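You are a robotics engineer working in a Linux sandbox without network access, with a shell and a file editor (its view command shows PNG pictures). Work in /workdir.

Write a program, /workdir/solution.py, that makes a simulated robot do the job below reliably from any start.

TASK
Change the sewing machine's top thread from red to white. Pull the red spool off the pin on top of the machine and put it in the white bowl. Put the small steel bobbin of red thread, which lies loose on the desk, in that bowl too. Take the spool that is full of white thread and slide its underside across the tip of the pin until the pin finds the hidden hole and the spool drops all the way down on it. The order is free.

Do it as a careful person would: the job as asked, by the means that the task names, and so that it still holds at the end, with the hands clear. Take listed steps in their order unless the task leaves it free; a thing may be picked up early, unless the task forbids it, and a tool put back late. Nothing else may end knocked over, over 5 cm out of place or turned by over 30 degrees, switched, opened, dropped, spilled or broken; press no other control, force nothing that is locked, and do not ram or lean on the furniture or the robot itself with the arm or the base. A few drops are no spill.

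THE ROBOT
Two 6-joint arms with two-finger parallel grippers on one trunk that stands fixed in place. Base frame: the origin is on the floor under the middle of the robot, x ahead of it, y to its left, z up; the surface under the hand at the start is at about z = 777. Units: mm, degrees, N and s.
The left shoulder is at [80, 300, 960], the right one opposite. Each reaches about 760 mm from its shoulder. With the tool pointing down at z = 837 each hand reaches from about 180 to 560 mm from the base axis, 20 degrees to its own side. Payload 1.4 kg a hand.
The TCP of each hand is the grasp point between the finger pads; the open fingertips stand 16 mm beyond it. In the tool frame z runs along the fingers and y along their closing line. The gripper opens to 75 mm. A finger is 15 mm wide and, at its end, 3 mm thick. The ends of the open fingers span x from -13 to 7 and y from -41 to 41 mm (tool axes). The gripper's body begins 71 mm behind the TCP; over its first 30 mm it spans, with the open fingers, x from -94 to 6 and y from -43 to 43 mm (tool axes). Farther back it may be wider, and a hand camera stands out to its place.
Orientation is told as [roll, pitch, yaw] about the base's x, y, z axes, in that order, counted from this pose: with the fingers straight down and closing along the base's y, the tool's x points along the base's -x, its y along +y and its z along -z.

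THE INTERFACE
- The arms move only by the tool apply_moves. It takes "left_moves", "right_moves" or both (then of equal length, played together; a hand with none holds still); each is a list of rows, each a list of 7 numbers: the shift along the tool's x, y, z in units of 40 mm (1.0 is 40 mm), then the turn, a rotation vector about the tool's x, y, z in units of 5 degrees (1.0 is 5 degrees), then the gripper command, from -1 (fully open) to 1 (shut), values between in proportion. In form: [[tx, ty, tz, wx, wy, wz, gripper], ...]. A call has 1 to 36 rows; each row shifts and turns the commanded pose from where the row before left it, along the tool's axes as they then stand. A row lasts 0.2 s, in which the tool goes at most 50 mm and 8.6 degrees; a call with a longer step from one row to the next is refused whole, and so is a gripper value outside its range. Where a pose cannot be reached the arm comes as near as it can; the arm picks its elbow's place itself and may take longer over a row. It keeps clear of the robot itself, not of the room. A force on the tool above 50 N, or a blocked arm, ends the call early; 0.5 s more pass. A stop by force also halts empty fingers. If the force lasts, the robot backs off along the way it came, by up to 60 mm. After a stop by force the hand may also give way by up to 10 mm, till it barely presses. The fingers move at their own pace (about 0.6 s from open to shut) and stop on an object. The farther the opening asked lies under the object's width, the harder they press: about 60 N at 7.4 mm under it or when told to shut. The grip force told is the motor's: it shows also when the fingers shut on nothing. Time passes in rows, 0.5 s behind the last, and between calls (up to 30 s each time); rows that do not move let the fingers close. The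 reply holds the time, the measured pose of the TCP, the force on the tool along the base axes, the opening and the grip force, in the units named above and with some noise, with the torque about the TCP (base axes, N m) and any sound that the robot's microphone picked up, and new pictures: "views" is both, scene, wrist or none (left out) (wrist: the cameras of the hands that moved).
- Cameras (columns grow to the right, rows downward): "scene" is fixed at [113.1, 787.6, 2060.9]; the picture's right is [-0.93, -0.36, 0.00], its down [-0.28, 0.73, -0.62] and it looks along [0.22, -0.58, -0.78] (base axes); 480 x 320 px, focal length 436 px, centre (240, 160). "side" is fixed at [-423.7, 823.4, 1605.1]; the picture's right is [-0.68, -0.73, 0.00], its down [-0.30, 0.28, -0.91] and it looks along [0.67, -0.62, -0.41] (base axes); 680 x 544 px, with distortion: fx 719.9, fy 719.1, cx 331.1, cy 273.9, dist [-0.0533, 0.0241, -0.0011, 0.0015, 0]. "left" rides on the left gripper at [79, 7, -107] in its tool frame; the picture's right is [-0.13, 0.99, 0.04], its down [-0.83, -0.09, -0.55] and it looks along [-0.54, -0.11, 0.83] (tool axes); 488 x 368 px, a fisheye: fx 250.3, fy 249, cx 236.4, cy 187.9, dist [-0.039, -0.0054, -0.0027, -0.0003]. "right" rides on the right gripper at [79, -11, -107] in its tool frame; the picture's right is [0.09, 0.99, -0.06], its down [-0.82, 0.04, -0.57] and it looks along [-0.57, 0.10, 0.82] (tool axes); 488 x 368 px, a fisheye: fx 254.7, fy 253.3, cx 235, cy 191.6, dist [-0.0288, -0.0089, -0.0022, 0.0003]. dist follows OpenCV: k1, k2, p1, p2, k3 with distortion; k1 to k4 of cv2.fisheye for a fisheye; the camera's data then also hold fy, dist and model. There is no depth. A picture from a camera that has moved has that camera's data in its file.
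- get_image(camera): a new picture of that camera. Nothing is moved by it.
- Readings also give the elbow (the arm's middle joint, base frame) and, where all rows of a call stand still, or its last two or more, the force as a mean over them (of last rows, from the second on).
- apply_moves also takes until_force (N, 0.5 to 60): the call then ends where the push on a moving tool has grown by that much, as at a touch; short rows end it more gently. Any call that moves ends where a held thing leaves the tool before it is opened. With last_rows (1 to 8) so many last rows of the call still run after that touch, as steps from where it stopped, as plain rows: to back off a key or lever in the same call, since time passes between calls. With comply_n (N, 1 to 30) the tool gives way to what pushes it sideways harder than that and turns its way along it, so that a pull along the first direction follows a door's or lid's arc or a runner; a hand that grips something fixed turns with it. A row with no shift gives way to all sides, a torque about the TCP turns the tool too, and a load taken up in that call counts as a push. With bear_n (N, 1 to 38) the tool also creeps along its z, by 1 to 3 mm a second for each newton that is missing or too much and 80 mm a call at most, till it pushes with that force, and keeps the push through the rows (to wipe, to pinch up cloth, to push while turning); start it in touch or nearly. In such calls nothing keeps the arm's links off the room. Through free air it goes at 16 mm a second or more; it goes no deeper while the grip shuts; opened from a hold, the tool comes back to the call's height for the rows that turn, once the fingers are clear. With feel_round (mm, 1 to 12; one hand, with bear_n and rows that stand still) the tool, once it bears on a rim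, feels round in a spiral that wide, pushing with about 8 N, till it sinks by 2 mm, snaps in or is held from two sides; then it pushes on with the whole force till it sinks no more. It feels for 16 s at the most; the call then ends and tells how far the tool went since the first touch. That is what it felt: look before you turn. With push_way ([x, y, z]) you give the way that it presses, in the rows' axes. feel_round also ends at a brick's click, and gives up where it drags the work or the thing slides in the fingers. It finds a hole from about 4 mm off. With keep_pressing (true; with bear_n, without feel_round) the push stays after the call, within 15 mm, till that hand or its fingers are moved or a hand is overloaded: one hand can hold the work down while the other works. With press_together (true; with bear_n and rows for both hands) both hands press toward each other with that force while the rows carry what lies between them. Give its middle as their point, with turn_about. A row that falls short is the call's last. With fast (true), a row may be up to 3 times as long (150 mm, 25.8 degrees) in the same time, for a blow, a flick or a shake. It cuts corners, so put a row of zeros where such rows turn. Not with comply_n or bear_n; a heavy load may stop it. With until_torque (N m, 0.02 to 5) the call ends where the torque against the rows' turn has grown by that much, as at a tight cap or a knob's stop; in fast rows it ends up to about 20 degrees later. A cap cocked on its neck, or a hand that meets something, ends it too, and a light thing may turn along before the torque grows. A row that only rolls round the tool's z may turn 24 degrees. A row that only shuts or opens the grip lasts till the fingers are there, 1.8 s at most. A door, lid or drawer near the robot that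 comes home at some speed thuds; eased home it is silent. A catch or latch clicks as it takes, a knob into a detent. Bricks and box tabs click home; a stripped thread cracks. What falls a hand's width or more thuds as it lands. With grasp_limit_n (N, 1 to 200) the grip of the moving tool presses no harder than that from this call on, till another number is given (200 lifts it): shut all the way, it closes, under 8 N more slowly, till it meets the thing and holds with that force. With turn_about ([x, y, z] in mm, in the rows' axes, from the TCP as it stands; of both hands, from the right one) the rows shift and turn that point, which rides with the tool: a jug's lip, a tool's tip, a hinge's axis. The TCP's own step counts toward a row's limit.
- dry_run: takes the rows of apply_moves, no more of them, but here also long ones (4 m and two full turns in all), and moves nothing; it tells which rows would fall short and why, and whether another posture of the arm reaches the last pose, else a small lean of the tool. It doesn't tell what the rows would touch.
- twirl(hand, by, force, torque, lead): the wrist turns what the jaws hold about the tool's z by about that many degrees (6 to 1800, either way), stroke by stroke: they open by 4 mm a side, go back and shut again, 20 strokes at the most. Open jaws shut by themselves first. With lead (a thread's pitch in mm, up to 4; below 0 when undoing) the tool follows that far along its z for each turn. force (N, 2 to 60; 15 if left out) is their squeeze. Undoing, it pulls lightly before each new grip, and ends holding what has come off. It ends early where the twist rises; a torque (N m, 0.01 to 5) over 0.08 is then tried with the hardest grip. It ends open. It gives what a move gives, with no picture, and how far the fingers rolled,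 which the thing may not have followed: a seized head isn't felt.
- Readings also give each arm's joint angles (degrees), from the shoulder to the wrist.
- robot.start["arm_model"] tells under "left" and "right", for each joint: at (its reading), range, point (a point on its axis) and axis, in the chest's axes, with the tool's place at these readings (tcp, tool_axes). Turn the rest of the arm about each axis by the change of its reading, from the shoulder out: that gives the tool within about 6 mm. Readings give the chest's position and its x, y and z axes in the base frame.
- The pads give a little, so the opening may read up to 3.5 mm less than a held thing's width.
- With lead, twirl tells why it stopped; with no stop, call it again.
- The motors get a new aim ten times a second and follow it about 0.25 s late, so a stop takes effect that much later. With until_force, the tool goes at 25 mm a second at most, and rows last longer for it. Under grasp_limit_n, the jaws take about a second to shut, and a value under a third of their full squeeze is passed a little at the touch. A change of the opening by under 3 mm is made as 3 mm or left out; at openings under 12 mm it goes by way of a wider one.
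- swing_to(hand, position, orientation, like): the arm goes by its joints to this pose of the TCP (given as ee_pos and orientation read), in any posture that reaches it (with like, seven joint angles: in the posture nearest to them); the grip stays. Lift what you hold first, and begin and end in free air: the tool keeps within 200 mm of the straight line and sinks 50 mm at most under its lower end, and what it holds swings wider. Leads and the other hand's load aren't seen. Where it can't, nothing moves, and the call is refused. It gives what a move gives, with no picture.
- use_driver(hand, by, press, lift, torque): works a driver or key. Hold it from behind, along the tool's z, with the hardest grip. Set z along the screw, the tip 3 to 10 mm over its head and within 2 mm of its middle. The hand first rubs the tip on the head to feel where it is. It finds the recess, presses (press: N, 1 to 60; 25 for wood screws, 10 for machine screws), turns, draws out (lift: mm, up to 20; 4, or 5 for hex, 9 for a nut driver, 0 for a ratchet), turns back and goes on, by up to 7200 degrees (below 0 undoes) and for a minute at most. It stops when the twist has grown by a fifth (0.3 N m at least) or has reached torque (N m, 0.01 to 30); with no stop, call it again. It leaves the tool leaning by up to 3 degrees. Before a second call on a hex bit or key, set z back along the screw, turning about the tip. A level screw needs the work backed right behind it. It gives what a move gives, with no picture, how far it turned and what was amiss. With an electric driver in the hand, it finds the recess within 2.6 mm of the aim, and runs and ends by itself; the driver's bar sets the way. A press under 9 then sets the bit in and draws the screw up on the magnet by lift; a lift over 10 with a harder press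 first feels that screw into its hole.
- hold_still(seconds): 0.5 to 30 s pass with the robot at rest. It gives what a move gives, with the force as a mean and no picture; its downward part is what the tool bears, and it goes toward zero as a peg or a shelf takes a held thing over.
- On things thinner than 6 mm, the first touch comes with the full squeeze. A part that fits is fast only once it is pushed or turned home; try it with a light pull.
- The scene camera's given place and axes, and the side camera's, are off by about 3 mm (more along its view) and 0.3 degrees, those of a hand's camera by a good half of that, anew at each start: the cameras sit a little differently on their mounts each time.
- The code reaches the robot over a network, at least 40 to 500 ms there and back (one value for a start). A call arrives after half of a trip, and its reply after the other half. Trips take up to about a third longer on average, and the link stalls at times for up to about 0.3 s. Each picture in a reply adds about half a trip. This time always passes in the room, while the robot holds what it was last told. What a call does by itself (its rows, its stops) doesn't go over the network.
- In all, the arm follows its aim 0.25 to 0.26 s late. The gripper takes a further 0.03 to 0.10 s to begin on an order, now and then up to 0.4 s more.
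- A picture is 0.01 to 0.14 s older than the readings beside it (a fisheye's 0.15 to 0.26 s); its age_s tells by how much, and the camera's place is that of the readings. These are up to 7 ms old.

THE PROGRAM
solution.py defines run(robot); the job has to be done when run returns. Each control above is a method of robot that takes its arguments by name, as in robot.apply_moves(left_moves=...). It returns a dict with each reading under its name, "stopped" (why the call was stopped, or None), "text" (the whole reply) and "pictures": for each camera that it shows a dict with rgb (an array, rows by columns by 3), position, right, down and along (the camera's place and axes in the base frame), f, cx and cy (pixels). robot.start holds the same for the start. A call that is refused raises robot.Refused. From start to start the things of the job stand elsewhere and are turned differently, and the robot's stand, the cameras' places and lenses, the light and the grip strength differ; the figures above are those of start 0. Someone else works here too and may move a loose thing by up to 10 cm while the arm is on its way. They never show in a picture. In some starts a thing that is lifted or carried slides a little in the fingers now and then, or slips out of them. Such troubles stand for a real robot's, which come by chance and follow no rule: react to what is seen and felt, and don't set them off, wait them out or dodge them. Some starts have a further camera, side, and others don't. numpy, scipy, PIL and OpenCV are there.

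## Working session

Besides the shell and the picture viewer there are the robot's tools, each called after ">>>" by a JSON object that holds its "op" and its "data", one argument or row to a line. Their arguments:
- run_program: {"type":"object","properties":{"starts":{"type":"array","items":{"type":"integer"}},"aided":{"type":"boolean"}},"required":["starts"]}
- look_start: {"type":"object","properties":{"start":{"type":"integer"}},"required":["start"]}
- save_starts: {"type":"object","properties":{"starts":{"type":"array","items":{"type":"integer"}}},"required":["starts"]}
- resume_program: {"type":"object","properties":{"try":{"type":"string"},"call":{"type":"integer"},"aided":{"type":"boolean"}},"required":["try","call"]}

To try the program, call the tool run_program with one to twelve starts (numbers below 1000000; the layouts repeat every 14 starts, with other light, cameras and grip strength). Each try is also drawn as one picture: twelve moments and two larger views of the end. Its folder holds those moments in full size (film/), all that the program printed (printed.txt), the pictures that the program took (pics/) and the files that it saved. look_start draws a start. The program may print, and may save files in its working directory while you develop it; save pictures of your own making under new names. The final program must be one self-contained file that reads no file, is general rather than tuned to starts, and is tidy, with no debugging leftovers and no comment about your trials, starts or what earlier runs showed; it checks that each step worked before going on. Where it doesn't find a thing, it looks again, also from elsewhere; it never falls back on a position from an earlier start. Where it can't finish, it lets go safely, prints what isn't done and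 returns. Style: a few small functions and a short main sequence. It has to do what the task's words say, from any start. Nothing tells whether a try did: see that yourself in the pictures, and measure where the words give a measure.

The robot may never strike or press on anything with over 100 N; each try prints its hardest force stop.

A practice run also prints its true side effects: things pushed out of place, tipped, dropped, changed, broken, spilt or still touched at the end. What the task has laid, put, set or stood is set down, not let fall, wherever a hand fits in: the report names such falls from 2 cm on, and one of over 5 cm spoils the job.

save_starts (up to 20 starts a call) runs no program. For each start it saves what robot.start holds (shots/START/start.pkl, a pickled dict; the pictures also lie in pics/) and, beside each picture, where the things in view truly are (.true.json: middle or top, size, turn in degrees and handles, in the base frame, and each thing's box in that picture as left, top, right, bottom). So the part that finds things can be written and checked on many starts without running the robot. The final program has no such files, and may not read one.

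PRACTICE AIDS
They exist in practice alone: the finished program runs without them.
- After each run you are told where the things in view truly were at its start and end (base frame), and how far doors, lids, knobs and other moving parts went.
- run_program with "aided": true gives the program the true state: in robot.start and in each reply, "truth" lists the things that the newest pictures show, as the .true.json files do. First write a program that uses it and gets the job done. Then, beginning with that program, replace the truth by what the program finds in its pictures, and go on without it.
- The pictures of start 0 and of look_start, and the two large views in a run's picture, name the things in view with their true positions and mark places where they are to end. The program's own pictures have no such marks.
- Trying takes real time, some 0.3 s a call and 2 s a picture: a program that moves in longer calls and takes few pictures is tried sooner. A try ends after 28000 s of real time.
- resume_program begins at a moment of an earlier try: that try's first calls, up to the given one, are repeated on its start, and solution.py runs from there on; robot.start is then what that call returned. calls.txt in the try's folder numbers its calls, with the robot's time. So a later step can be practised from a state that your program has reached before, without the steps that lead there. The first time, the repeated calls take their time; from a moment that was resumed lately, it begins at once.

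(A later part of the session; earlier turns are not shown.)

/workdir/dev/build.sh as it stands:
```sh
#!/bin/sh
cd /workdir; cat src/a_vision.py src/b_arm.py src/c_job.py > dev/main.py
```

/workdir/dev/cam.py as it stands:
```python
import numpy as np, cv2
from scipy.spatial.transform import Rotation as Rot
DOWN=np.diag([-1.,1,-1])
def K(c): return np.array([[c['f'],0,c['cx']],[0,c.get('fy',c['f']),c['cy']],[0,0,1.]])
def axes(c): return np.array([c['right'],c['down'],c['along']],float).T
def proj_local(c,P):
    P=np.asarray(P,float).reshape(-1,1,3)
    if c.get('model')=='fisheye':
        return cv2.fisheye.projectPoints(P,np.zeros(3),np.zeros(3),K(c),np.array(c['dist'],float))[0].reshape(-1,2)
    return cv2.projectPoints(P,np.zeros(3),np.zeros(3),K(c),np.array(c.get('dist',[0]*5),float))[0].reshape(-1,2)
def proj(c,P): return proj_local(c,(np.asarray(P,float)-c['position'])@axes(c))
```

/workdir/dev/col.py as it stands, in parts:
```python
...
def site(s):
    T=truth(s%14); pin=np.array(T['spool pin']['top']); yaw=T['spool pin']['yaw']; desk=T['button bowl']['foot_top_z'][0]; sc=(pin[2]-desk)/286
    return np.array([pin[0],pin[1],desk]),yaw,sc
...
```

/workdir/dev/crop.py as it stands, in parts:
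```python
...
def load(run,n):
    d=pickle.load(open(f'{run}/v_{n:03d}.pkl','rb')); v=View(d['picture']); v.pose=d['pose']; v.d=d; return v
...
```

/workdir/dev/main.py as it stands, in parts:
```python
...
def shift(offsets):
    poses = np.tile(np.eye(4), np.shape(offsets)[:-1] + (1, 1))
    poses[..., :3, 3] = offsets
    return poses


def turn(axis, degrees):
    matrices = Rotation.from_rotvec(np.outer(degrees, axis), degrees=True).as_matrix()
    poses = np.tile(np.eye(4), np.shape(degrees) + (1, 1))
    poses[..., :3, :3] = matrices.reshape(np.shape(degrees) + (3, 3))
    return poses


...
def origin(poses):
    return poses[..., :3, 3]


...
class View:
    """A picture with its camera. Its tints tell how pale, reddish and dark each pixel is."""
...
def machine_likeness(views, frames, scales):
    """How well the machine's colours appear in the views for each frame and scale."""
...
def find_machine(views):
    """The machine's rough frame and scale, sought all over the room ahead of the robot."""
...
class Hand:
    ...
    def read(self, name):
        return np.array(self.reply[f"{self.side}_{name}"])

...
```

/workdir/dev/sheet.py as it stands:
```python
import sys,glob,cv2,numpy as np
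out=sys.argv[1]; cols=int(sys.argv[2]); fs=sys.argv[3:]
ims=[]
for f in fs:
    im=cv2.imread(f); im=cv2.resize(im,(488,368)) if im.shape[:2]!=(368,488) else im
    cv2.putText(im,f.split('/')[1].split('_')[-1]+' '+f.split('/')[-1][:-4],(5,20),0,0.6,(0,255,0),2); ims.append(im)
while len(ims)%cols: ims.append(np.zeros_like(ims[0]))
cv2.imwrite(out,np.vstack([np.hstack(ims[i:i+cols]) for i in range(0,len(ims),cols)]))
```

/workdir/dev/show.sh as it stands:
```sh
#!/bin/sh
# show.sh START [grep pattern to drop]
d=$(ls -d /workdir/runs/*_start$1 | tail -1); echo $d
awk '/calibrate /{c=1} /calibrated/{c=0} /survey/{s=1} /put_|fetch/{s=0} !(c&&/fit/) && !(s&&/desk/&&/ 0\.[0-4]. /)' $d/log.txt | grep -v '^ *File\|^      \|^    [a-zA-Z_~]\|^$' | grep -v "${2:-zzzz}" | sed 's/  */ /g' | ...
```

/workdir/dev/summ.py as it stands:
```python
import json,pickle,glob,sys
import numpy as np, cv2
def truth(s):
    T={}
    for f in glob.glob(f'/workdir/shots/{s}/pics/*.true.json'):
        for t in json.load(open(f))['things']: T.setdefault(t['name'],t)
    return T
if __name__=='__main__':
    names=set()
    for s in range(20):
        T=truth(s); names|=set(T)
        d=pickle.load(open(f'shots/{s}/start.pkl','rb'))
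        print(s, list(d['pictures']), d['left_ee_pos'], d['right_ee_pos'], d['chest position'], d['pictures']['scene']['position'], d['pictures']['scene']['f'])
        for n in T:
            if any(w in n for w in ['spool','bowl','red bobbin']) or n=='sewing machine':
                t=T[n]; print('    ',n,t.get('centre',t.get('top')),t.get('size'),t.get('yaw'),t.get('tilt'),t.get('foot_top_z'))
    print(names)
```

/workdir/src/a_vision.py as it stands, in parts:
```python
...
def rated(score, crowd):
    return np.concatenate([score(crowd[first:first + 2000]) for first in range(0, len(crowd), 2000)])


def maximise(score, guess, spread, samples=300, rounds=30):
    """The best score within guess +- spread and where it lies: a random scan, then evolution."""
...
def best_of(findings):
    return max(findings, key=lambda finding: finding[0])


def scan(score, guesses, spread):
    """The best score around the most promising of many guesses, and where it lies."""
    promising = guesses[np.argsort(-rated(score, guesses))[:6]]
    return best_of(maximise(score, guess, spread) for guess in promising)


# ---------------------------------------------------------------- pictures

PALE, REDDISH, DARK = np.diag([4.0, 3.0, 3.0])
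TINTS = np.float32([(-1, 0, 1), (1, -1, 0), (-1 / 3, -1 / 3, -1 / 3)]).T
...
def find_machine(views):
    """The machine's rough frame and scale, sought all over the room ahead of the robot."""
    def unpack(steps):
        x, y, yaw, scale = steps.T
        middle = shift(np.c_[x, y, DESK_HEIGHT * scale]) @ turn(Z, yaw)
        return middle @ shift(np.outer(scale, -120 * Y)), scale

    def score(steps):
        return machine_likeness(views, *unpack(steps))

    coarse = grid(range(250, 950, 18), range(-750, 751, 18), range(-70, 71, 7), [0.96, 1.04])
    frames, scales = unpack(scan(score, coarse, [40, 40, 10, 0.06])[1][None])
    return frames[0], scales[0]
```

```bash
cd /workdir && head -30 runs/020_start5/log.txt | cut -c1-170; awk '{print}' runs/020_start6/trace.txt | sed 's/  */ /g; s/\[ /[/g' | grep ' r ' | cut -c1-170 | head -70
```

```text
    8  machine [ 685.3   -4.  1032.4] tilt 0 hd 71 scale 0.973 true [561.0, -21.0, 987.0] -2.0
    8  calibrate right
   18   fit v1 red spool 0.56 off [-52.1 -82.  -74.2] turn -0.9 dist 327
   22   fit v2 red spool 0.63 off [-11.  -12.9   2.4] turn -2.4 dist 237
   28   fit v3 red spool 0.65 off [ 0.7 11.8 -0.3] turn 0.5 dist 259
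   31   fit v4 red spool 0.61 off [ 3.6  8.5 -7.1] turn 0.5 dist 221
   36   fit v5 red spool 0.60 off [0.7 5.2 1.5] turn -0.9 dist 181
   40   fit v6 red spool 0.61 off [ 1.   7.5 -3.7] turn 0.9 dist 219
   43   fit v7 red spool 0.62 off [-2.1  7.1  3.2] turn 0.2 dist 369
   43  calibrated right [0.1 1.2 1.5] spool [561.6 -23.  985.9] scale 0.926
   43  calibrate left
   51   fit v8 red spool 0.63 off [ -4.2  23.9 -17.5] turn 1.0 dist 393
   54   fit v9 red spool 0.64 off [ 0.6 11.5  2.2] turn 0.6 dist 261
   60   fit v10 red spool 0.64 off [-3.3  8.   0.3] turn 1.6 dist 258
   63   fit v11 red spool 0.65 off [3.8 4.5 0.1] turn 0.0 dist 196
   68   fit v12 red spool 0.62 off [0.9 8.  0.7] turn -0.4 dist 180
   72   fit v13 red spool 0.62 off [-2.5  6.3 -4.7] turn -0.8 dist 218
   74   fit v14 red spool 0.63 off [-0.   5.3 -1.7] turn 0.2 dist 368
   74  calibrated left [-1.4  1.  -1.1] spool [567.7 -29.9 988.9] scale 0.926
   74  survey
  101   desk v15 bowl 0.26 [ 923.8 -229.2  761. ] tilt 0 hd -10 off [28.9 15.7] dz -2.5
  101   desk v16 bowl 0.25 [ 801.3 -216.8  757.6] tilt 0 hd 14 off [ 89.8 -36.5] dz -5.9
  101   desk v17 bowl 0.71 [ 515.7 -188.4  763.4] tilt 0 hd 8 off [-12.4 -72.8] dz -0.0
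  101   desk v18 bowl 0.29 [ 501.4 -185.4  771.4] tilt 0 hd -7 off [ 156.8 -134.6] dz 7.9
  101   desk v15 bobbin 0.36 [ 739.4 -413.4  747.1] tilt 90 hd -4 off [-155.5 -168.5] dz -6.7
  101   desk v16 bobbin 0.47 [ 887.4 -276.4  755.6] tilt 90 hd 53 off [175.9 -96.1] dz 1.9
  101   desk v17 bobbin 0.61 [479.3 -34.  744.5] tilt 0 hd -6 off [-48.8  81.6] dz -5.1
  101   desk v18 bobbin 0.61 [468.5 -39.5 751.6] tilt 0 hd 15 off [123.9  11.3] dz 1.9
  101   desk v15 white spool 0.36 [732.3 -71.  764.6] tilt 90 hd 45 off [-162.6  173.9] dz 7.8
  101   desk v16 white spool 0.42 [ 888.5 -272.8  748.9] tilt 90 hd 173 off [177.  -92.6] dz -7.9
2 8 r 16 aim [-10. 150. 370. 130. 0. 0.] lag [-0.2 -2.7 2.7 -1.2 -0.1 0.1] tcp [1.2 -1. 6. ] F [0.2 0.7 -1.3]
5 17 r 6 aim [-24.1 173.3 422.7 122. -1.7 -1.1] lag [-0.1 1.4 -0.3 0.1 -0.1 -0.2] tcp [1.1 -0.6 -0.6] F [-3.6 0.7 -7.8]
7 21 r 14 aim [-38.9 344.1 345.7 129.1 -40.1 -28.6] lag [-0.3 3.9 -2. 0.5 -0.5 -0.4] tcp [2.5 -1.1 -2.6] F [-8.1 1. -7. ]
9 27 r 24 aim [-8.3 274.6 392.1 113.6 30.2 11.6] lag [0.1 4.8 -3.9 1.3 0.4 0.3] tcp [1.7 0.2 -7.9] F [0. -1. 1.7]
11 29 r 5 aim [-14.5 337.5 335.2 119.9 23.1 12.2] lag [-0.2 5.4 -3.6 0.5 -0.2 0.3] tcp [4. -1.4 -5.3] F [0.8 -0.2 2.3]
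13 34 r 19 aim [-31.9 309.2 327.8 101.5 -30.5 -6.9] lag [-0.3 3.6 -5.1 -0. -0.4 -0.3] tcp [3.6 -2.1 -4.9] F [1.9 0.8 2.3]
15 38 r 15 aim [-22.6 296.7 327.1 108. -1.8 -2.1] lag [-0.2 2.2 -0.2 0.4 0.5 0.4] tcp [1.5 -2.5 -1.6] F [-8.1 1. -5.4]
17 40 r 6 aim [-26.4 175.9 381. 125. -4.9 -4.5] lag [-0.5 -0.4 0.3 0.3 -0.5 -0.3] tcp [-1.2 -1.6 -0.5] F [-3.7 1.1 -5.6]
19 45 r 18 aim [-58.4 368.6 199.6 180.3 -1.6 -3. ] lag [-0.3 1.8 -2.6 0.2 0.2 0.1] tcp [1.1 -2.3 -2.5] F [-4.9 0.9 -0.7]
21 49 r 13 aim [-24.1 289. 215.3 164.3 -1.9 -3.3] lag [0.2 -1.9 0.6 -0.5 -0. -0.1] tcp [0.3 0.8 0.8] F [7.3 -1.3 1.4]
23 52 r 11 aim [-1.4 427.1 215.3 164.3 -1.8 -2.9] lag [0.2 1.4 -3.3 0.2 0.2 -0. ] tcp [0.6 0.9 -3.4] F [-12.5 -0.3 -3.3]
25 55 r 7 aim [10.7 464.7 150.3 140.3 -2. -2.7] lag [-0.1 3. -6.2 0.3 -0.2 -0. ] tcp [1.7 -0.3 -6.9] F [-3.2 -0.4 0.3]
27 71 r 19 aim [-21.6 295.6 140.8 145.3 0.5 0.8] lag [-0.3 2.5 -1.6 -0.2 0. 0.2] tcp [3.3 -2.4 -1.3] F [-6.8 -0.1 -0.4]
28 72 r 1 aim [-21.6 295.6 140.8 145.3 0.5 0.8] lag [-0.4 2. -1.3 -0.1 0.1 0.1] tcp [2.4 -2.7 -1.2] F [-3.8 0.1 -0.8]
30 74 r 4 aim [-21.5 295.8 110.2 145.4 1.5 2.2] lag [-0.2 0.3 -4.8 0.6 0.4 0.3] tcp [-1.9 -2.6 -5.7] F [0.4 -0.3 2.9]
31 75 r 2 aim [-21.8 296.1 105.5 145.9 1.9 2.6] lag [-0.2 -0.1 -5.1 0.5 0.6 0.4] tcp [-2.2 -3. -5.9] F [-0.1 0.8 2. ]
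33 78 r 5 aim [-20.9 298.5 77.8 145.6 3.8 5.5] lag [-0.1 -0.6 -4.8 0.4 -0.1 0.2] tcp [-2.3 -0.2 -5.6] F [-0.3 -0.4 1.9]
34 79 r 2 aim [-21. 297.9 73. 146.1 3.7 5.7] lag [-0.1 1.4 -4.7 0.8 -0.1 0.2] tcp [-1.6 -0.4 -6. ] F [-1.1 -0.7 3. ]
35 79 r 1 aim [-20.9 296.5 77.6 145.3 3.8 5.6] lag [-0. -0. -0.5 -0. -0. -0. ] tcp [-0. -0.2 -0.5] F [0.9 -0.5 0. ]
36 81 r 3 aim [-20.9 296.5 77.6 145.3 3.8 5.6] lag [-0. -0.2 -0.4 -0. -0.1 0.1] tcp [-0.1 0.1 -0.4] F [1.1 -0.7 0.2]
37 83 r 8 aim [-20.9 298.5 139.8 145.6 3.8 5.5] lag [-0.1 -1. 5.4 -0.9 -0. -0.1] tcp [2.4 -0.4 6.9] F [1. -0.5 -2.4]
38 84 r 2 aim [-21. 297.5 145.2 144.8 3.8 5.4] lag [-0.1 -1.1 4.5 -1.1 -0.2 -0.1] tcp [2.9 -0.3 6.3] F [1.8 -0. -1.6]
40 90 r 17 aim [-55.6 335.7 162. 146.7 -1.1 -2.4] lag [-0.4 -1.8 3. -0.5 -0.5 -0.3] tcp [0. -2.1 3.8] F [6.9 0.7 -0.4]
41 91 r 1 aim [-55.6 335.7 162. 146.7 -1.1 -2.4] lag [-0.4 -1.4 3. -0.5 -0.5 -0.3] tcp [0.4 -2. 3.8] F [5. -0.5 0. ]
42 92 r 2 aim [-56.1 334.3 165. 146.3 -1.6 -2.7] lag [-0.5 -1.9 3.5 -0.7 -0.4 -0.4] tcp [0.7 -2.8 4.6] F [4.2 0. -1.3]
44 94 r 5 aim [-55.4 338. 128. 146.7 -1.1 -2.4] lag [0. 1.5 -6.1 0.5 0.1 -0. ] tcp [-0.5 -0.2 -6.9] F [-0.6 -1.5 1.8]
45 95 r 2 aim [-55.4 339.5 121.9 147.2 -1. -2.4] lag [0.1 1.3 -3.8 0.2 0.3 -0. ] tcp [0.4 -0.3 -4.2] F [0.4 0.3 1. ]
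47 97 r 4 aim [-55.2 337.5 95.8 146.7 -1.1 -2.4] lag [-0. 0.3 -5.9 0.4 0.1 0.1] tcp [-1.3 -0.3 -6.6] F [-0.5 -1. 2.4]
48 98 r 2 aim [-55.2 337.9 89.8 147.1 -1. -2.4] lag [0.1 2.6 -4.9 0.7 0.2 0.1] tcp [-0.3 0.6 -6.1] F [-4.3 0.2 2.3]
49 98 r 1 aim [-55.4 335.3 94.7 146.4 -1.2 -2.5] lag [-0.1 -0.6 0.7 -0.4 -0. 0. ] tcp [1. -0.7 1.4] F [-0.6 0. -1. ]
50 100 r 3 aim [-55.4 335.3 94.7 146.4 -1.2 -2.5] lag [-0.1 -0.6 0.7 -0.4 0. 0. ] tcp [1. -0.5 1.4] F [1.2 -0.1 -1.4]
51 102 r 8 aim [-55.3 335.9 156. 146.8 -1.2 -2.5] lag [-0. -0.3 5.5 -0.8 -0.1 -0.1] tcp [2.8 -0.1 6.8] F [-1.9 0.1 -3.7]
52 103 r 2 aim [-55.4 335.6 161.5 146. -1.4 -2.6] lag [-0.2 -1.7 4.4 -1.1 -0.3 -0.2] tcp [2.5 -1.1 6.2] F [-0.6 -0.7 -1.7]
53 104 r 1 aim [-55.1 337.3 157.1 147.1 -1. -2.4] lag [-0. 0.1 0.2 0. -0. -0. ] tcp [0. -0.3 0.2] F [-0.1 -0.4 -0.5]
54 105 r 3 aim [-55.1 337.3 157.1 147.1 -1. -2.4] lag [-0. 0. 0.2 0. -0. -0. ] tcp [0. -0.1 0.2] F [1. 0.3 -0.7]
56 114 r 24 aim [-19.9 341.4 327.4 100.4 7.5 -0.5] lag [-0.5 -3.8 2.1 -0.5 0.3 0.2] tcp [-3.4 -5.5 4. ] F [11.9 0.5 6.9]
57 115 r 1 aim [-19.9 341.4 327.4 100.4 7.5 -0.5] lag [-0.4 -2.8 1.1 -0.4 0.3 0.2] tcp [-2.5 -5.3 2.6] F [6.3 0.5 3.1]
58 116 r 2 aim [-20.3 338.6 328.5 100. 7.9 -0.3] lag [-0.3 -3.2 2.6 -0.7 0.4 0.5] tcp [-2.5 -4.2 5.3] F [8.2 0.1 4. ]
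59 117 r 5 aim [-19.9 341.4 296.4 100.4 7.5 -0.5] lag [-0.1 -3.7 3.2 -0.8 -0.1 0.2] tcp [-2.5 -0.9 6.2] F [7.6 -0.4 3.1]
60 118 r 2 aim [-20. 337.7 299.5 99.6 7.5 -0.3] lag [-0. -3.9 2.4 -0.9 -0.1 0.2] tcp [-2.6 0.2 6. ] F [-0.6 0.4 -0.1]
61 120 r 5 aim [-19.9 341.4 265.4 100.4 7.5 -0.5] lag [-0. -3.2 0.9 -0.7 -0. -0.1] tcp [-2.1 -0.1 3.8] F [0.9 -0.5 1.9]
62 121 r 2 aim [-19.9 338.2 266.3 99.7 7.5 -0.6] lag [-0.2 -4.1 1.6 -0.8 -0.2 0. ] tcp [-2.9 -1.3 4.9] F [9.9 0.3 3.1]
63 122 r 1 aim [-20.1 337.3 266.9 99.6 7.3 -0.5] lag [-0.2 -4. 2.7 -0.8 -0.3 0.1] tcp [-2.7 -0.7 6.1] F [3.8 0.2 1.1]
64 123 r 1 aim [-19.9 341.2 264.2 100.4 7.6 -0.6] lag [-0.2 -0.4 -0.1 -0.3 -0.1 0. ] tcp [0. -1.5 1.1] F [-0.4 -0.7 -1. ]
65 124 r 3 aim [-19.9 341.2 264.2 100.4 7.6 -0.6] lag [-0.1 -0.4 -0.7 -0.2 0. 0. ] tcp [-0.1 -0.9 0.1] F [-2.3 -1.2 -0.5]
66 127 r 8 aim [-19.9 341.4 327.4 100.4 7.5 -0.5] lag [-0.1 2.1 -2.3 0.2 -0.1 0.1] tcp [1.8 -0.5 -3.1] F [-0.1 0.3 -0.6]
67 128 r 1 aim [-20. 343.5 325.1 100.6 7.4 -0.5] lag [-0.2 3.4 -4. 0.3 -0.3 0.2] tcp [3. -1.5 -5.1] F [-5.8 0.1 -2.6]
69 135 r 28 aim [-55.1 448.6 183.5 179.3 -1.4 -3.1] lag [0.1 2.1 -6.1 0.7 -0.3 -0.3] tcp [-1. 1.4 -5.6] F [1.9 -1. 0.7]
70 136 r 1 aim [-55.1 448.6 183.5 179.3 -1.4 -3.1] lag [0.1 1.8 -6. 0.6 -0.4 -0.3] tcp [-0.9 1.6 -5.6] F [-2.7 0.4 1. ]
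71 137 r 2 aim [-55. 450.4 177.5 179.9 -1.8 -3.4] lag [0.1 2.9 -7.4 1. -0.5 -0.5] tcp [-1.1 2. -6.7] F [7. 0. 2.2]
73 139 r 4 aim [-55.1 448.7 152.5 179.3 -1.4 -3.1] lag [0.1 0.3 -4.1 0.1 -0.1 -0.1] tcp [-0.2 1. -4.1] F [0.9 0.7 0.4]
74 140 r 2 aim [-55. 449. 148.3 179.4 -1.5 -3.2] lag [0.1 1.1 -5.8 0.4 -0.2 -0.2] tcp [-0.7 1.4 -5.5] F [1.3 0.1 1. ]
76 142 r 4 aim [-55.1 449.2 122.3 179.3 -1.4 -3.1] lag [0. 0.7 -7.5 0.6 -0.2 -0.2] tcp [-1.9 0.8 -7. ] F [0. -0.6 1.4]
77 143 r 3 aim [-55. 449.9 114.9 179.9 -1.6 -3.3] lag [0. 2.1 -7.6 0.8 -0.2 -0.2] tcp [-1.4 0.7 -7. ] F [1.7 -0.5 1.8]
78 144 r 2 aim [-55.1 447.8 122.5 179.1 -1.4 -3.1] lag [-0. -0. -0.3 -0.3 -0. -0. ] tcp [1.2 0. -0.5] F [-1.3 0.1 -0.7]
79 146 r 3 aim [-55.1 447.8 122.5 179.1 -1.4 -3.1] lag [0. -0.5 -2. -0.3 -0. 0. ] tcp [0.8 0.2 -2.2] F [-4.6 -1.2 -0.7]
80 148 r 9 aim [-55.1 448.3 186.5 179.4 -1.3 -3.1] lag [-0. -2. 8.5 -1.2 -0.1 -0.1] tcp [3. 0.1 7.6] F [-1. 0.2 -1.9]
81 149 r 3 aim [-55.1 446.3 195. 178.2 -1.4 -3.2] lag [-0. -1.6 2.4 -0.5 -0.1 -0.1] tcp [0.5 0.2 2.1] F [7.7 -0.4 1.4]
82 150 r 2 aim [-55.1 446.8 188.9 178.9 -1.5 -3.2] lag [-0. -0.8 3.4 -0.5 -0.1 -0.1] tcp [1.2 0. 3.1] F [7.6 -0.9 1.1]
83 151 r 1 aim [-55.1 447.6 185.5 179.4 -1.3 -3.1] lag [0.1 0. 0.1 -0.2 -0. -0. ] tcp [0.9 0.4 -0. ] F [8.2 -0.2 0.4]
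84 153 r 3 aim [-55.1 447.6 185.5 179.4 -1.3 -3.1] lag [0.1 0. 0.7 -0.3 -0. -0. ] tcp [1.3 0.4 0.5] F [-2.3 1. -0.7]
86 156 r 9 aim [-55.1 435.8 249.9 176.9 -1.4 -3. ] lag [0. -0.4 6.7 -0.5 0.1 -0.1] tcp [1.6 -0.1 6.4] F [6.1 0.5 0.9]
87 157 r 11 aim [-55.2 401.2 311.5 169.3 -1.6 -3. ] lag [-0.1 -30.1 59. -7.2 -0.2 -0.1] tcp [0.6 -0. 57.3] F [0.3 0.4 -1.2]
88 168 r 29 aim [2.9 293.8 134.1 130.3 0.1 -0.7] lag [0.5 -1.4 22.1 -3.3 3.7 -3. ] tcp [10.2 -8.8 30.4] F [-2.5 -1. 0.7]
89 169 r 1 aim [2.9 293.8 134.1 130.3 0.1 -0.7] lag [0.5 -1.7 22.5 -3.3 3.7 -3. ] tcp [9.8 -9. 30.8] F [-2.6 -1. 1.3]
91 173 r 8 aim [2. 295.3 127.4 130.3 -3.9 -4.1] lag [0.5 -4.1 20.5 -2.7 3.6 -3.4] tcp [5.8 -8.8 26.8] F [2.3 -1.6 2.4]
92 174 r 1 aim [2. 295.3 127.4 130.3 -3.9 -4.1] lag [0.5 -3.4 21.3 -2.7 3.6 -3.4] tcp [6.5 -9. 27.6] F [0.8 -1.3 0.6]
94 176 r 5 aim [1.2 295.7 96.5 130.5 -6.7 -6.5] lag [-0.2 -0.5 22.2 -2.3 2.7 -4.2] tcp [8.3 -12.5 27.4] F [2.1 0.3 1.4]
96 179 r 4 aim [1.2 292.7 67.6 130.6 -8.1 -7.7] lag [-0.5 0.2 19. -1.7 2.4 -4.3] tcp [7.4 -14. 22.8] F [-4.1 -0.1 5.6]
97 181 r 7 aim [1.6 292.5 110.6 132.3 -10.5 -3.4] lag [0.2 -1.1 30.5 -3.4 3.2 -3.1] tcp [12.1 -9.5 37.1] F [-4.4 0.8 -1.6]
```

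```bash
cd /workdir; cat dev/t_machine.py; python3 -c "
import pickle,numpy as np,cv2
P=pickle.load(open('runs/020_start5/machine.pkl','rb'))
print(len(P),[p['rgb'].shape for p in P], P[0]['position'])
cv2.imwrite('dev/s.png',cv2.resize(np.hstack([p['rgb'][...,::-1] for p in P[:2]]),None,fx=1.6,fy=1.6,interpolation=cv2.INTER_CUBIC))
"
```

```text
import sys,pickle,time; sys.path.insert(0,'/workdir/dev'); sys.path.insert(0,'/workdir/src')
from a_vision import *
from col import site
from multiprocessing import Pool
cams=sys.argv[1].split(',')
def one(s):
    d=pickle.load(open(f'/workdir/shots/{s}/start.pkl','rb')); o,yaw,sc=site(s); V=[View(d['pictures'][c]) for c in cams]
    t=time.time(); F,k=find_machine(V); T=shift(o)@turn(Z,yaw)
    e=origin(F@rise(311*k))-origin(T@rise(311*sc))
    return [s,*e,np.degrees(np.arctan2(F[1,0],F[0,0]))-yaw,100*(k-sc),machine_likeness(V,F[None],np.array([k]))[0],machine_likeness(V,T[None],np.array([sc]))[0],time.time()-t]
R=np.array(Pool(2).map(one,range(int(sys.argv[2]) if len(sys.argv)>2 else 100)))
np.set_printoptions(precision=1)
print(np.percentile(R[:,1:],[2,10,50,90,98],axis=0)); bad=R[(norm(R[:,1:4],axis=1)>60)|(abs(R[:,4])>8)]; print(len(bad)); print(bad[:10])
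4 [(320, 480, 3), (320, 480, 3), (544, 680, 3), (544, 680, 3)] [-250.5  621.  1826.3]
```

View /workdir/dev/s.png

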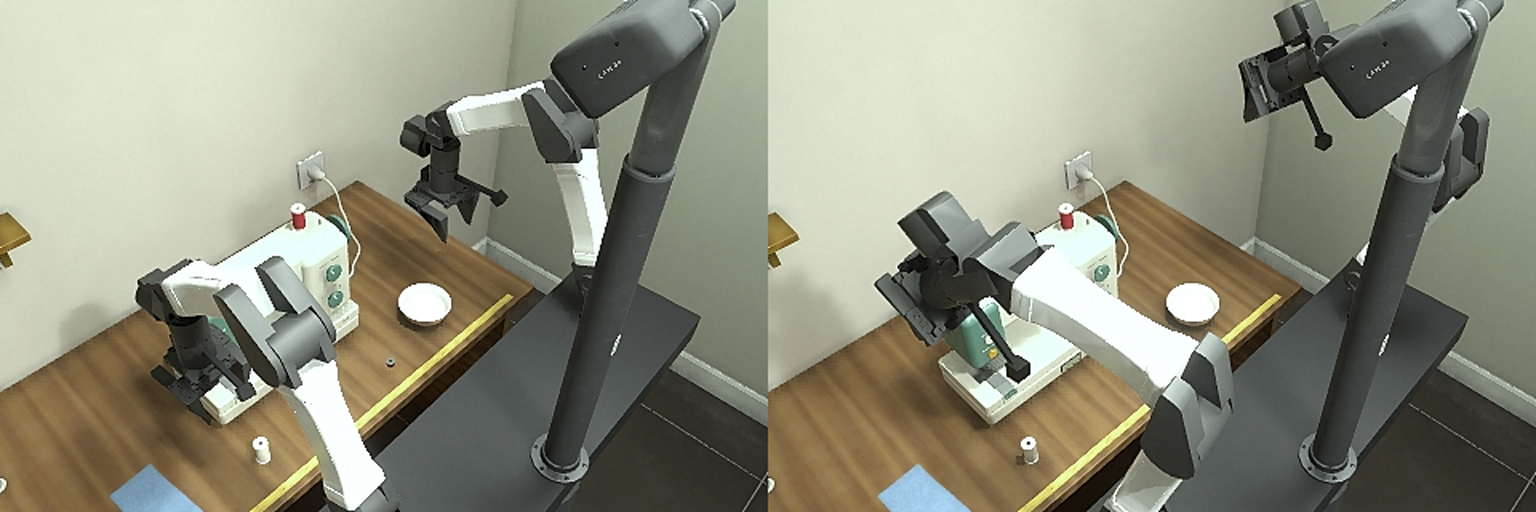

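```bash
cd /workdir && cat dev/col.py | head -20; cat > dev/t_m2.py <<'EOF'
import sys,pickle,time,glob; sys.path.insert(0,'/workdir/dev')
from main import *
import main as M
from col import site
np.set_printoptions(precision=1,suppress=True,linewidth=200)
for f in sorted(glob.glob('/workdir/runs/*/machine.pkl')):
    s=int(f.split('start')[1].split('/')[0]); P=pickle.load(open(f,'rb')); V=[View(p) for p in P]
    o,yaw,sc=site(s%14); T=shift(o)@turn(Z,yaw)
    print(f.split('/')[3],len(V),'true',np.array([machine_likeness([v],T[None],np.array([sc]))[0] for v in V]),end=' ')
    if f.split('/')[3] in sys.argv[1:]:
        F,k=find_machine(V); print('found',np.array([machine_likeness([v],F[None],np.array([k]))[0] for v in V]),origin(F),k,end='')
    print()
EOF
python3 dev/t_m2.py 020_start5; python3 -c "
import pickle,numpy as np,cv2
P=pickle.load(open('runs/020_start5/machine.pkl','rb'))
cv2.imwrite('dev/s.png',np.hstack([p['rgb'][...,::-1] for p in P[2:]]))
"
```

```text
import sys,pickle; sys.path.insert(0,'/workdir/dev')
from cam import *
from summ import truth
np.set_printoptions(precision=2,suppress=True,linewidth=200)
def site(s):
    T=truth(s%14); pin=np.array(T['spool pin']['top']); yaw=T['spool pin']['yaw']; desk=T['button bowl']['foot_top_z'][0]; sc=(pin[2]-desk)/286
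    return np.array([pin[0],pin[1],desk]),yaw,sc
if __name__=='__main__':
    out={}; kinds=set()
    for s in range(100):
        d=pickle.load(open(f'shots/{s}/start.pkl','rb')); c=d['pictures']['scene']; o,yaw,sc=site(s)
        kinds.add(tuple((k,v.get('model'),v['rgb'].shape[:2]) for k,v in d['pictures'].items()))
        T=truth(s)
        for n in ['white thread spool','red bobbin','button bowl','red thread spool']:
            if n in T and T[n]['centre']!=truth(s%14)[n]['centre']: print('differs',s,n)
        Rm=Rot.from_euler('z',yaw,degrees=True).as_matrix()
        im=c['rgb'].astype(np.float32); lum=im.min(2); m=(lum>np.percentile(lum,85))&(im.max(2)<250)
        w=np.median(im[m],0) if m.any() else np.ones(3); L=np.log(im*w.mean()/w+12)
        def at(P,rad,key=None):
            u=np.int32(np.round(proj(c,o+sc*Rm@P)[0])); p=L[max(u[1]-rad,0):u[1]+rad+1,max(u[0]-rad,0):u[0]+rad+1].reshape(-1,3)
012_start0 4 true [24.1 19.6 13.9 20.5] 
012_start3 4 true [15.2 21.5  3.2 26.3] 
016_start0 4 true [24.1 19.5 13.9 20.6] 
016_start1 4 true [24.8 25.3 31.8 31.4] 
016_start12 4 true [26.9 26.9 47.7 47.2] 
016_start13 4 true [25.8 27.3 35.3 34.3] 
016_start2 4 true [18.5 17.5 33.8 33. ] 
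016_start9 4 true [25.  25.1 37.5 37.4] 
018_start1 4 true [24.8 25.3 31.8 31.4] 
018_start13 4 true [25.8 27.3 35.3 34.3] 
018_start2 4 true [  0.    1.5 -10.7  -9.9] 
018_start9 4 true [25.  25.1 37.5 37.4] 
020_start4 4 true [23.  22.1 27.4 27.3] 
020_start5 4 true [13.2 20.5 27.6 32.3] found [ 5.4  4.4 22.1 23. ] [685.3  -4.  729.7] 0.9729760967252115
020_start6 4 true [25.5 24.8 39.6 39.6] 
020_start7 4 true [25.5 27.6 31.8 30.6] 
```

View /workdir/dev/s.png

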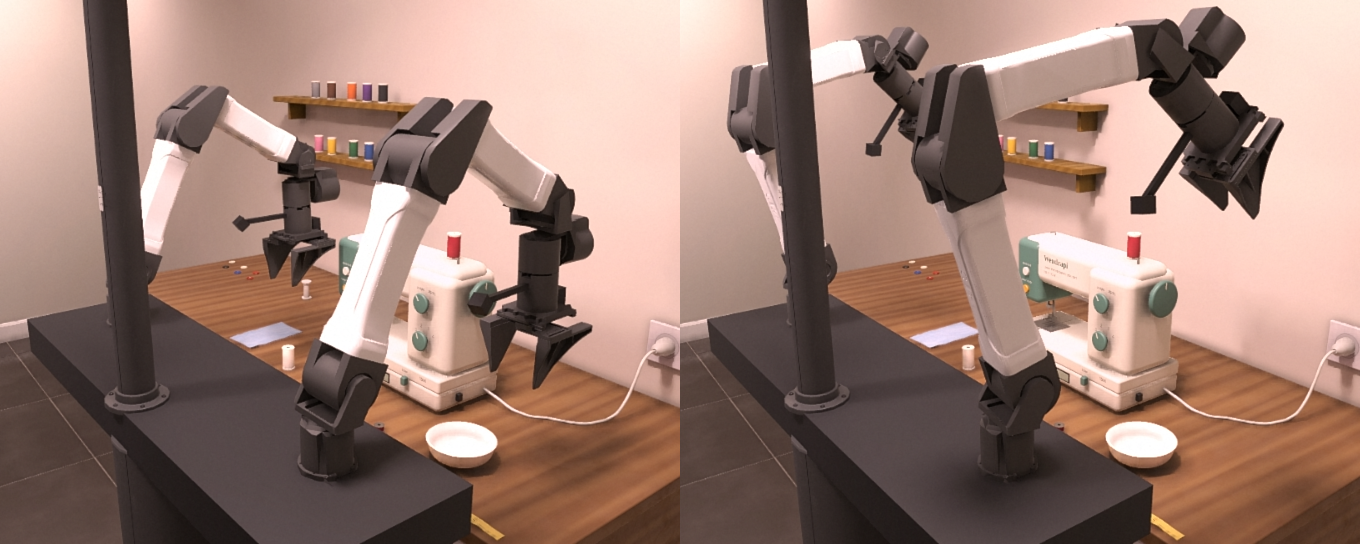

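```bash
cd /workdir && nproc && python3 - <<'EOF'
import re
p='src/a_vision.py'; s=open(p).read()
s=s.replace('''    """The best score around the most promising of many guesses, and where it lies."""
    promising = guesses[np.argsort(-rated(score, guesses))[:6]]
    return best_of(maximise(score, guess, spread) for guess in promising)
''','''    """The best score around the most promising of many guesses, and where it lies."""
    marks, findings = rated(score, guesses), []
    for _ in range(6):
        guess = guesses[marks.argmax()]
        marks[np.all(abs(guesses - guess) < np.multiply(spread, 0.8), 1)] = -np.inf
        findings.append(maximise(score, guess, spread))
    return best_of(findings)
''')
s=s.replace("range(-70, 71, 7), [0.96, 1.04])","range(-70, 71, 7), [0.93, 0.965, 1, 1.035, 1.07])")
open(p,'w').write(s)
EOF
time python3 dev/t_machine.py scene 56
```

```text
2
[[-27.7 -19.  -56.3  -3.8  -5.6  16.    8.8   3.5]
 [-14.2 -11.2 -42.   -3.2  -3.6  21.1  12.3   3.5]
 [ -0.5   5.4 -14.2  -1.4  -1.2  31.7  25.3   3.7]
 [ 15.8  27.    0.4   4.3   0.3  41.   32.8   3.8]
 [201.3 214.3  13.6  75.9   0.9  44.7  39.5   3.9]]
4
[[  10.   -20.1  284.3  -55.9   40.6   -5.6   19.6   12.2    3.8]
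 [  17.   221.   158.7    2.1   79.9    0.7   25.8   12.4    3.7]
 [  18.   465.2  201.6 -100.9  127.    -9.5   18.1    1.4    3.8]
 [  36.  -113.2  215.7  -56.4   18.2   -4.8   21.5   10.2    3.7]]
real	1m45.149s
user	3m25.321s
sys	0m0.490s
```

```bash
cd /workdir && python3 -c "
import pickle
d=pickle.load(open('shots/0/start.pkl','rb'))
for j in d['arm_model']['left']['joints']: print(j)
" 2>&1 | cut -c1-160; sh dev/show.sh 9 'grip?\|move\|grip \|fit ' 130 | sed -n 1,95p
```

```text
Traceback (most recent call last):
  File "<string>", line 4, in <module>
    for j in d['arm_model']['left']['joints']: print(j)
             ~~~~~~~~~~~~~~~~~~~~~~^^^^^^^^^^
KeyError: 'joints'
/workdir/runs/018_start9
 8 machine [ 745.4 289.2 1116.7] tilt 0 hd 37 scale 1.052 true [744.0, 297.0, 1112.0] 39.0
 8 calibrate left
 40 calibrated left [-2.3 1.4 0.4] spool [ 751. 292.8 1114.7] scale 1.045
 40 survey
 51 desk v8 bowl 0.65 [794.3 47.3 817.7] tilt 0 hd 15 off [ -1. 115.] dz 4.6
 51 desk v9 bowl 0.65 [792.7 52.7 817.4] tilt 0 hd 13 off [131. -53.7] dz 4.3
 51 desk v9 bobbin 0.57 [624.8 76.2 794.3] tilt 0 hd 8 off [-36.8 -30.3] dz -3.2
 51 desk v10 white spool 0.53 [525.7 290.1 820. ] tilt 0 hd 2 off [-2.4 9.5] dz 2.3
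 51 desk v11 white spool 0.54 [535.8 290. 812.7] tilt 0 hd 5 off [ 141.3 -164.8] dz -5.0
 51 recover bobbin
 51 survey
 51 put_in_bowl bobbin
 51 fetch bobbin
 51 pick bobbin
 76 desk v12 bobbin 0.76 [621.2 74.6 796.6] tilt 0 hd -11 off [-3.6 -1.6] dz -0.9
 79 desk v13 bobbin 0.76 [621. 74.3 797.3] tilt 0 hd 7 off [-0.3 -0.3] dz -0.2
 91 goal 0.01 [742.9 64.7 865.4] tilt 68 hd -18
 91 goal 0.01 [742.9 64.7 865.4] tilt 68 hd -18
 96 desk v15 bowl 0.73 [789.3 52.3 818.7] tilt 0 hd -11 off [-5. 5.] dz 5.6
 96 goal 0.04 [745.8 66.8 860.1] tilt 68 hd -18
 99 desk v16 bowl 0.73 [787.3 55.3 818.1] tilt 0 hd 2 off [-2. 3.] dz 5.0
 99 goal 0.03 [743.8 69.7 859.5] tilt 68 hd -18
 102 desk v17 bowl 0.57 [794.3 51.1 815.4] tilt 0 hd -15 off [ 7. -4.2] dz 2.3
 102 goal 0.03 [750.8 65.6 856.8] tilt 68 hd -18
 106 desk v18 bowl 0.61 [795.3 48.8 816.6] tilt 0 hd -15 off [ 1. -2.3] dz 3.5
 106 goal 0.02 [743.9 66.1 864.4] tilt 68 hd -18
 110 desk v19 bowl 0.58 [799.3 47.5 814.9] tilt 0 hd -15 off [ 4. -1.3] dz 1.8
 110 goal 0.02 [747.9 64.8 862.6] tilt 68 hd -18
 113 let_go
 122 desk v20 bowl 0.65 [791.3 49.4 818.3] tilt 0 hd -15 off [-8. 1.9] dz 5.2
 122 desk v20 bobbin 0.40 [877.5 198.4 792.8] tilt 0 hd -1 off [119.8 137. ] dz -4.7
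 122 TROUBLE put_in_bowl the bobbin is no longer there
 122 recover bobbin
 122 survey
 173 recover red spool
 173 survey
 173 put_in_bowl red spool
 173 fetch red spool
 173 pick red spool
 204 goal 0.02 [754.7 61.2 871.6] tilt 73 hd -19
 204 goal 0.02 [754.7 61.2 871.6] tilt 73 hd -19
 211 desk v34 bowl 0.45 [813.3 40.6 815.6] tilt 0 hd -14 off [22. -8.8] dz 2.5
 211 TROUBLE put_in_bowl the bowl is no longer there
 211 recover red spool
 211 survey
 221 desk v35 bowl 0.61 [794.3 47. 817.1] tilt 0 hd -15 off [ -1. 114.8] dz 4.0
 221 put_in_bowl red spool
 221 fetch red spool
 221 goal 0.02 [757.7 58.9 870.4] tilt 73 hd -19
 221 goal 0.02 [757.7 58.9 870.4] tilt 73 hd -19
 230 desk v39 bowl 0.44 [816.3 38.3 815.8] tilt 0 hd -0 off [22. -8.8] dz 2.7
 230 TROUBLE put_in_bowl the bowl is no longer there
 230 recover red spool
 230 survey
 241 put_in_bowl red spool
 241 fetch red spool
 241 goal 0.01 [761.9 57.6 876.1] tilt 73 hd -19
 241 goal 0.01 [761.9 57.6 876.1] tilt 73 hd -19
 251 desk v44 bowl 0.50 [813.5 37.5 816. ] tilt 0 hd -14 off [ 7. -5.6] dz 2.9
 251 goal 0.01 [768.6 52.3 876.5] tilt 78 hd -19
 254 desk v45 bowl 0.23 [900. -86.9 814.5] tilt 0 hd 15 off [ 86.5 -124.4] dz 1.4
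 254 TROUBLE put_in_bowl the bowl is no longer there
 254 recover red spool
 254 survey
 265 put_in_bowl red spool
 265 fetch red spool
 265 goal 0.00 [764.4 56.3 877.4] tilt 78 hd -19
 265 goal 0.00 [764.4 56.3 877.4] tilt 78 hd -19
 274 desk v50 bowl 0.27 [876.4 169.6 811.7] tilt 0 hd 15 off [ 67.1 128. ] dz -1.4
 274 TROUBLE put_in_bowl the bowl is no longer there
 274 recover red spool
 274 survey
 284 desk v51 bowl 0.63 [794.3 49.6 817. ] tilt 0 hd -10 off [ -1. 117.4] dz 3.9
 284 put_in_bowl red spool
 284 fetch red spool
 284 goal 0.02 [757.6 61.4 870.3] tilt 73 hd -19
 284 goal 0.02 [757.6 61.4 870.3] tilt 73 hd -19
 294 desk v55 bowl 0.63 [792.3 46.6 818.9] tilt 0 hd -0 off [-2. -3.] dz 5.8
 294 goal 0.04 [755.7 58.5 872.2] tilt 73 hd -19
 296 desk v56 bowl 0.59 [793.3 46.4 815.5] tilt 0 hd -8 off [ 1. -0.1] dz 2.4
 296 goal 0.03 [756.7 58.3 868.8] tilt 73 hd -19
 298 let_go
 306 desk v57 bowl 0.48 [849.3 19.9 810.6] tilt 0 hd 15 off [ 56. -26.6] dz -2.5
 306 desk v57 red spool 0.29 [702. -73.1 798.1] tilt 90 hd 106 off [ -57.6 -130.9] dz -7.5
 306 TROUBLE put_in_bowl the red spool is no longer there
 306 recover red spool
 311 survey
 324 desk v59 red spool 0.56 [813.3 43.3 804.8] tilt 90 hd 60 off [ 18. 111.1] dz -0.8
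 324 recover white spool
 324 survey
 324 put_on_pin white spool
 324 fetch white spool
 324 pick white spool
 336 desk v63 white spool 0.66 [532.5 286.5 815.9] tilt 0 hd -12 off [-3.3 -3.5] dz -1.8
```

```bash
cd /workdir && python3 -c "
import pickle
d=pickle.load(open('shots/0/start.pkl','rb'))
m=d['arm_model']['left']
for k,v in m.items(): print(k,str(v)[:150])
"; cd runs/018_start9 && python3 ../../dev/sheet.py /workdir/dev/s.png 3 o_017.png o_020.png o_034.png o_050.png o_055.png o_059.png
```

```text
at [-0.3, 26.73, 0.0, 93.24, 59.67, 90.3, -0.23]
range [[-148.0, 173.0], [-88.0, 118.0], [0.0, 0.0], [2.0, 175.0], [-88.0, 88.0], [2.0, 178.0], [-118.0, 118.0]]
point [[60.0, 300.0, -40.9], [80.0, 300.1, 0.0], [80.0, 300.1, 0.0], [198.8, 300.7, 235.8], [441.0, 302.0, 165.3], [480.9, 302.2, 91.6], [441.6, 302.2, 56.1
axis [[0.0, 0.0, -1.0], [-0.0052, 1.0, 0.0], [0.0, 0.0, 0.0], [-0.0052, 1.0, 0.0], [-0.0052, 1.0, 0.0], [1.0, 0.0052, 0.0061], [-0.0061, -0.0053, 1.0]]
slides [False, False, False, False, False, False, False]
tcp [398.4, 302.8, -75.2]
tool_axes [[-1.0, -0.0013, -0.0061], [-0.0013, 1.0, 0.0053], [0.0061, 0.0053, -1.0]]Traceback (most recent call last):
  File "/workdir/runs/018_start9/../../dev/sheet.py", line 6, in <module>
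    cv2.putText(im,f.split('/')[1].split('_')[-1]+' '+f.split('/')[-1][:-4],(5,20),0,0.6,(0,255,0),2); ims.append(im)
                   ~~~~~~~~~~~~^^^
IndexError: list index out of range
```

View /workdir/dev/s.png

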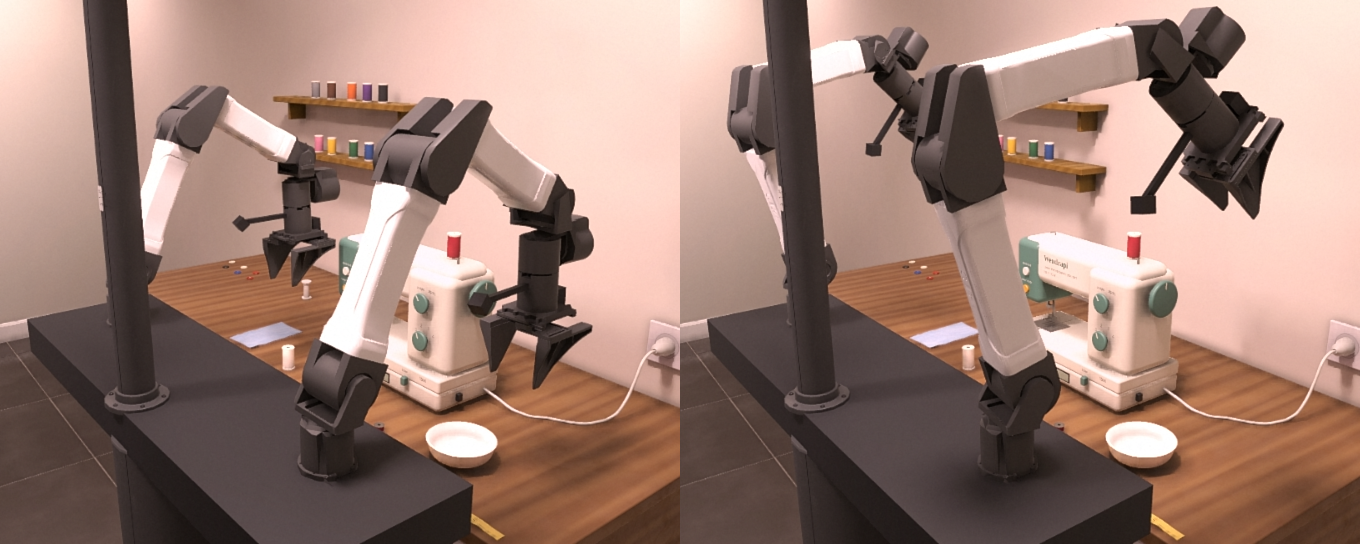

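```bash
cd /workdir && python3 dev/sheet.py dev/s.png 3 runs/018_start9/o_0{17,20,34,50,55,59}.png
```

```text
(no output)
```

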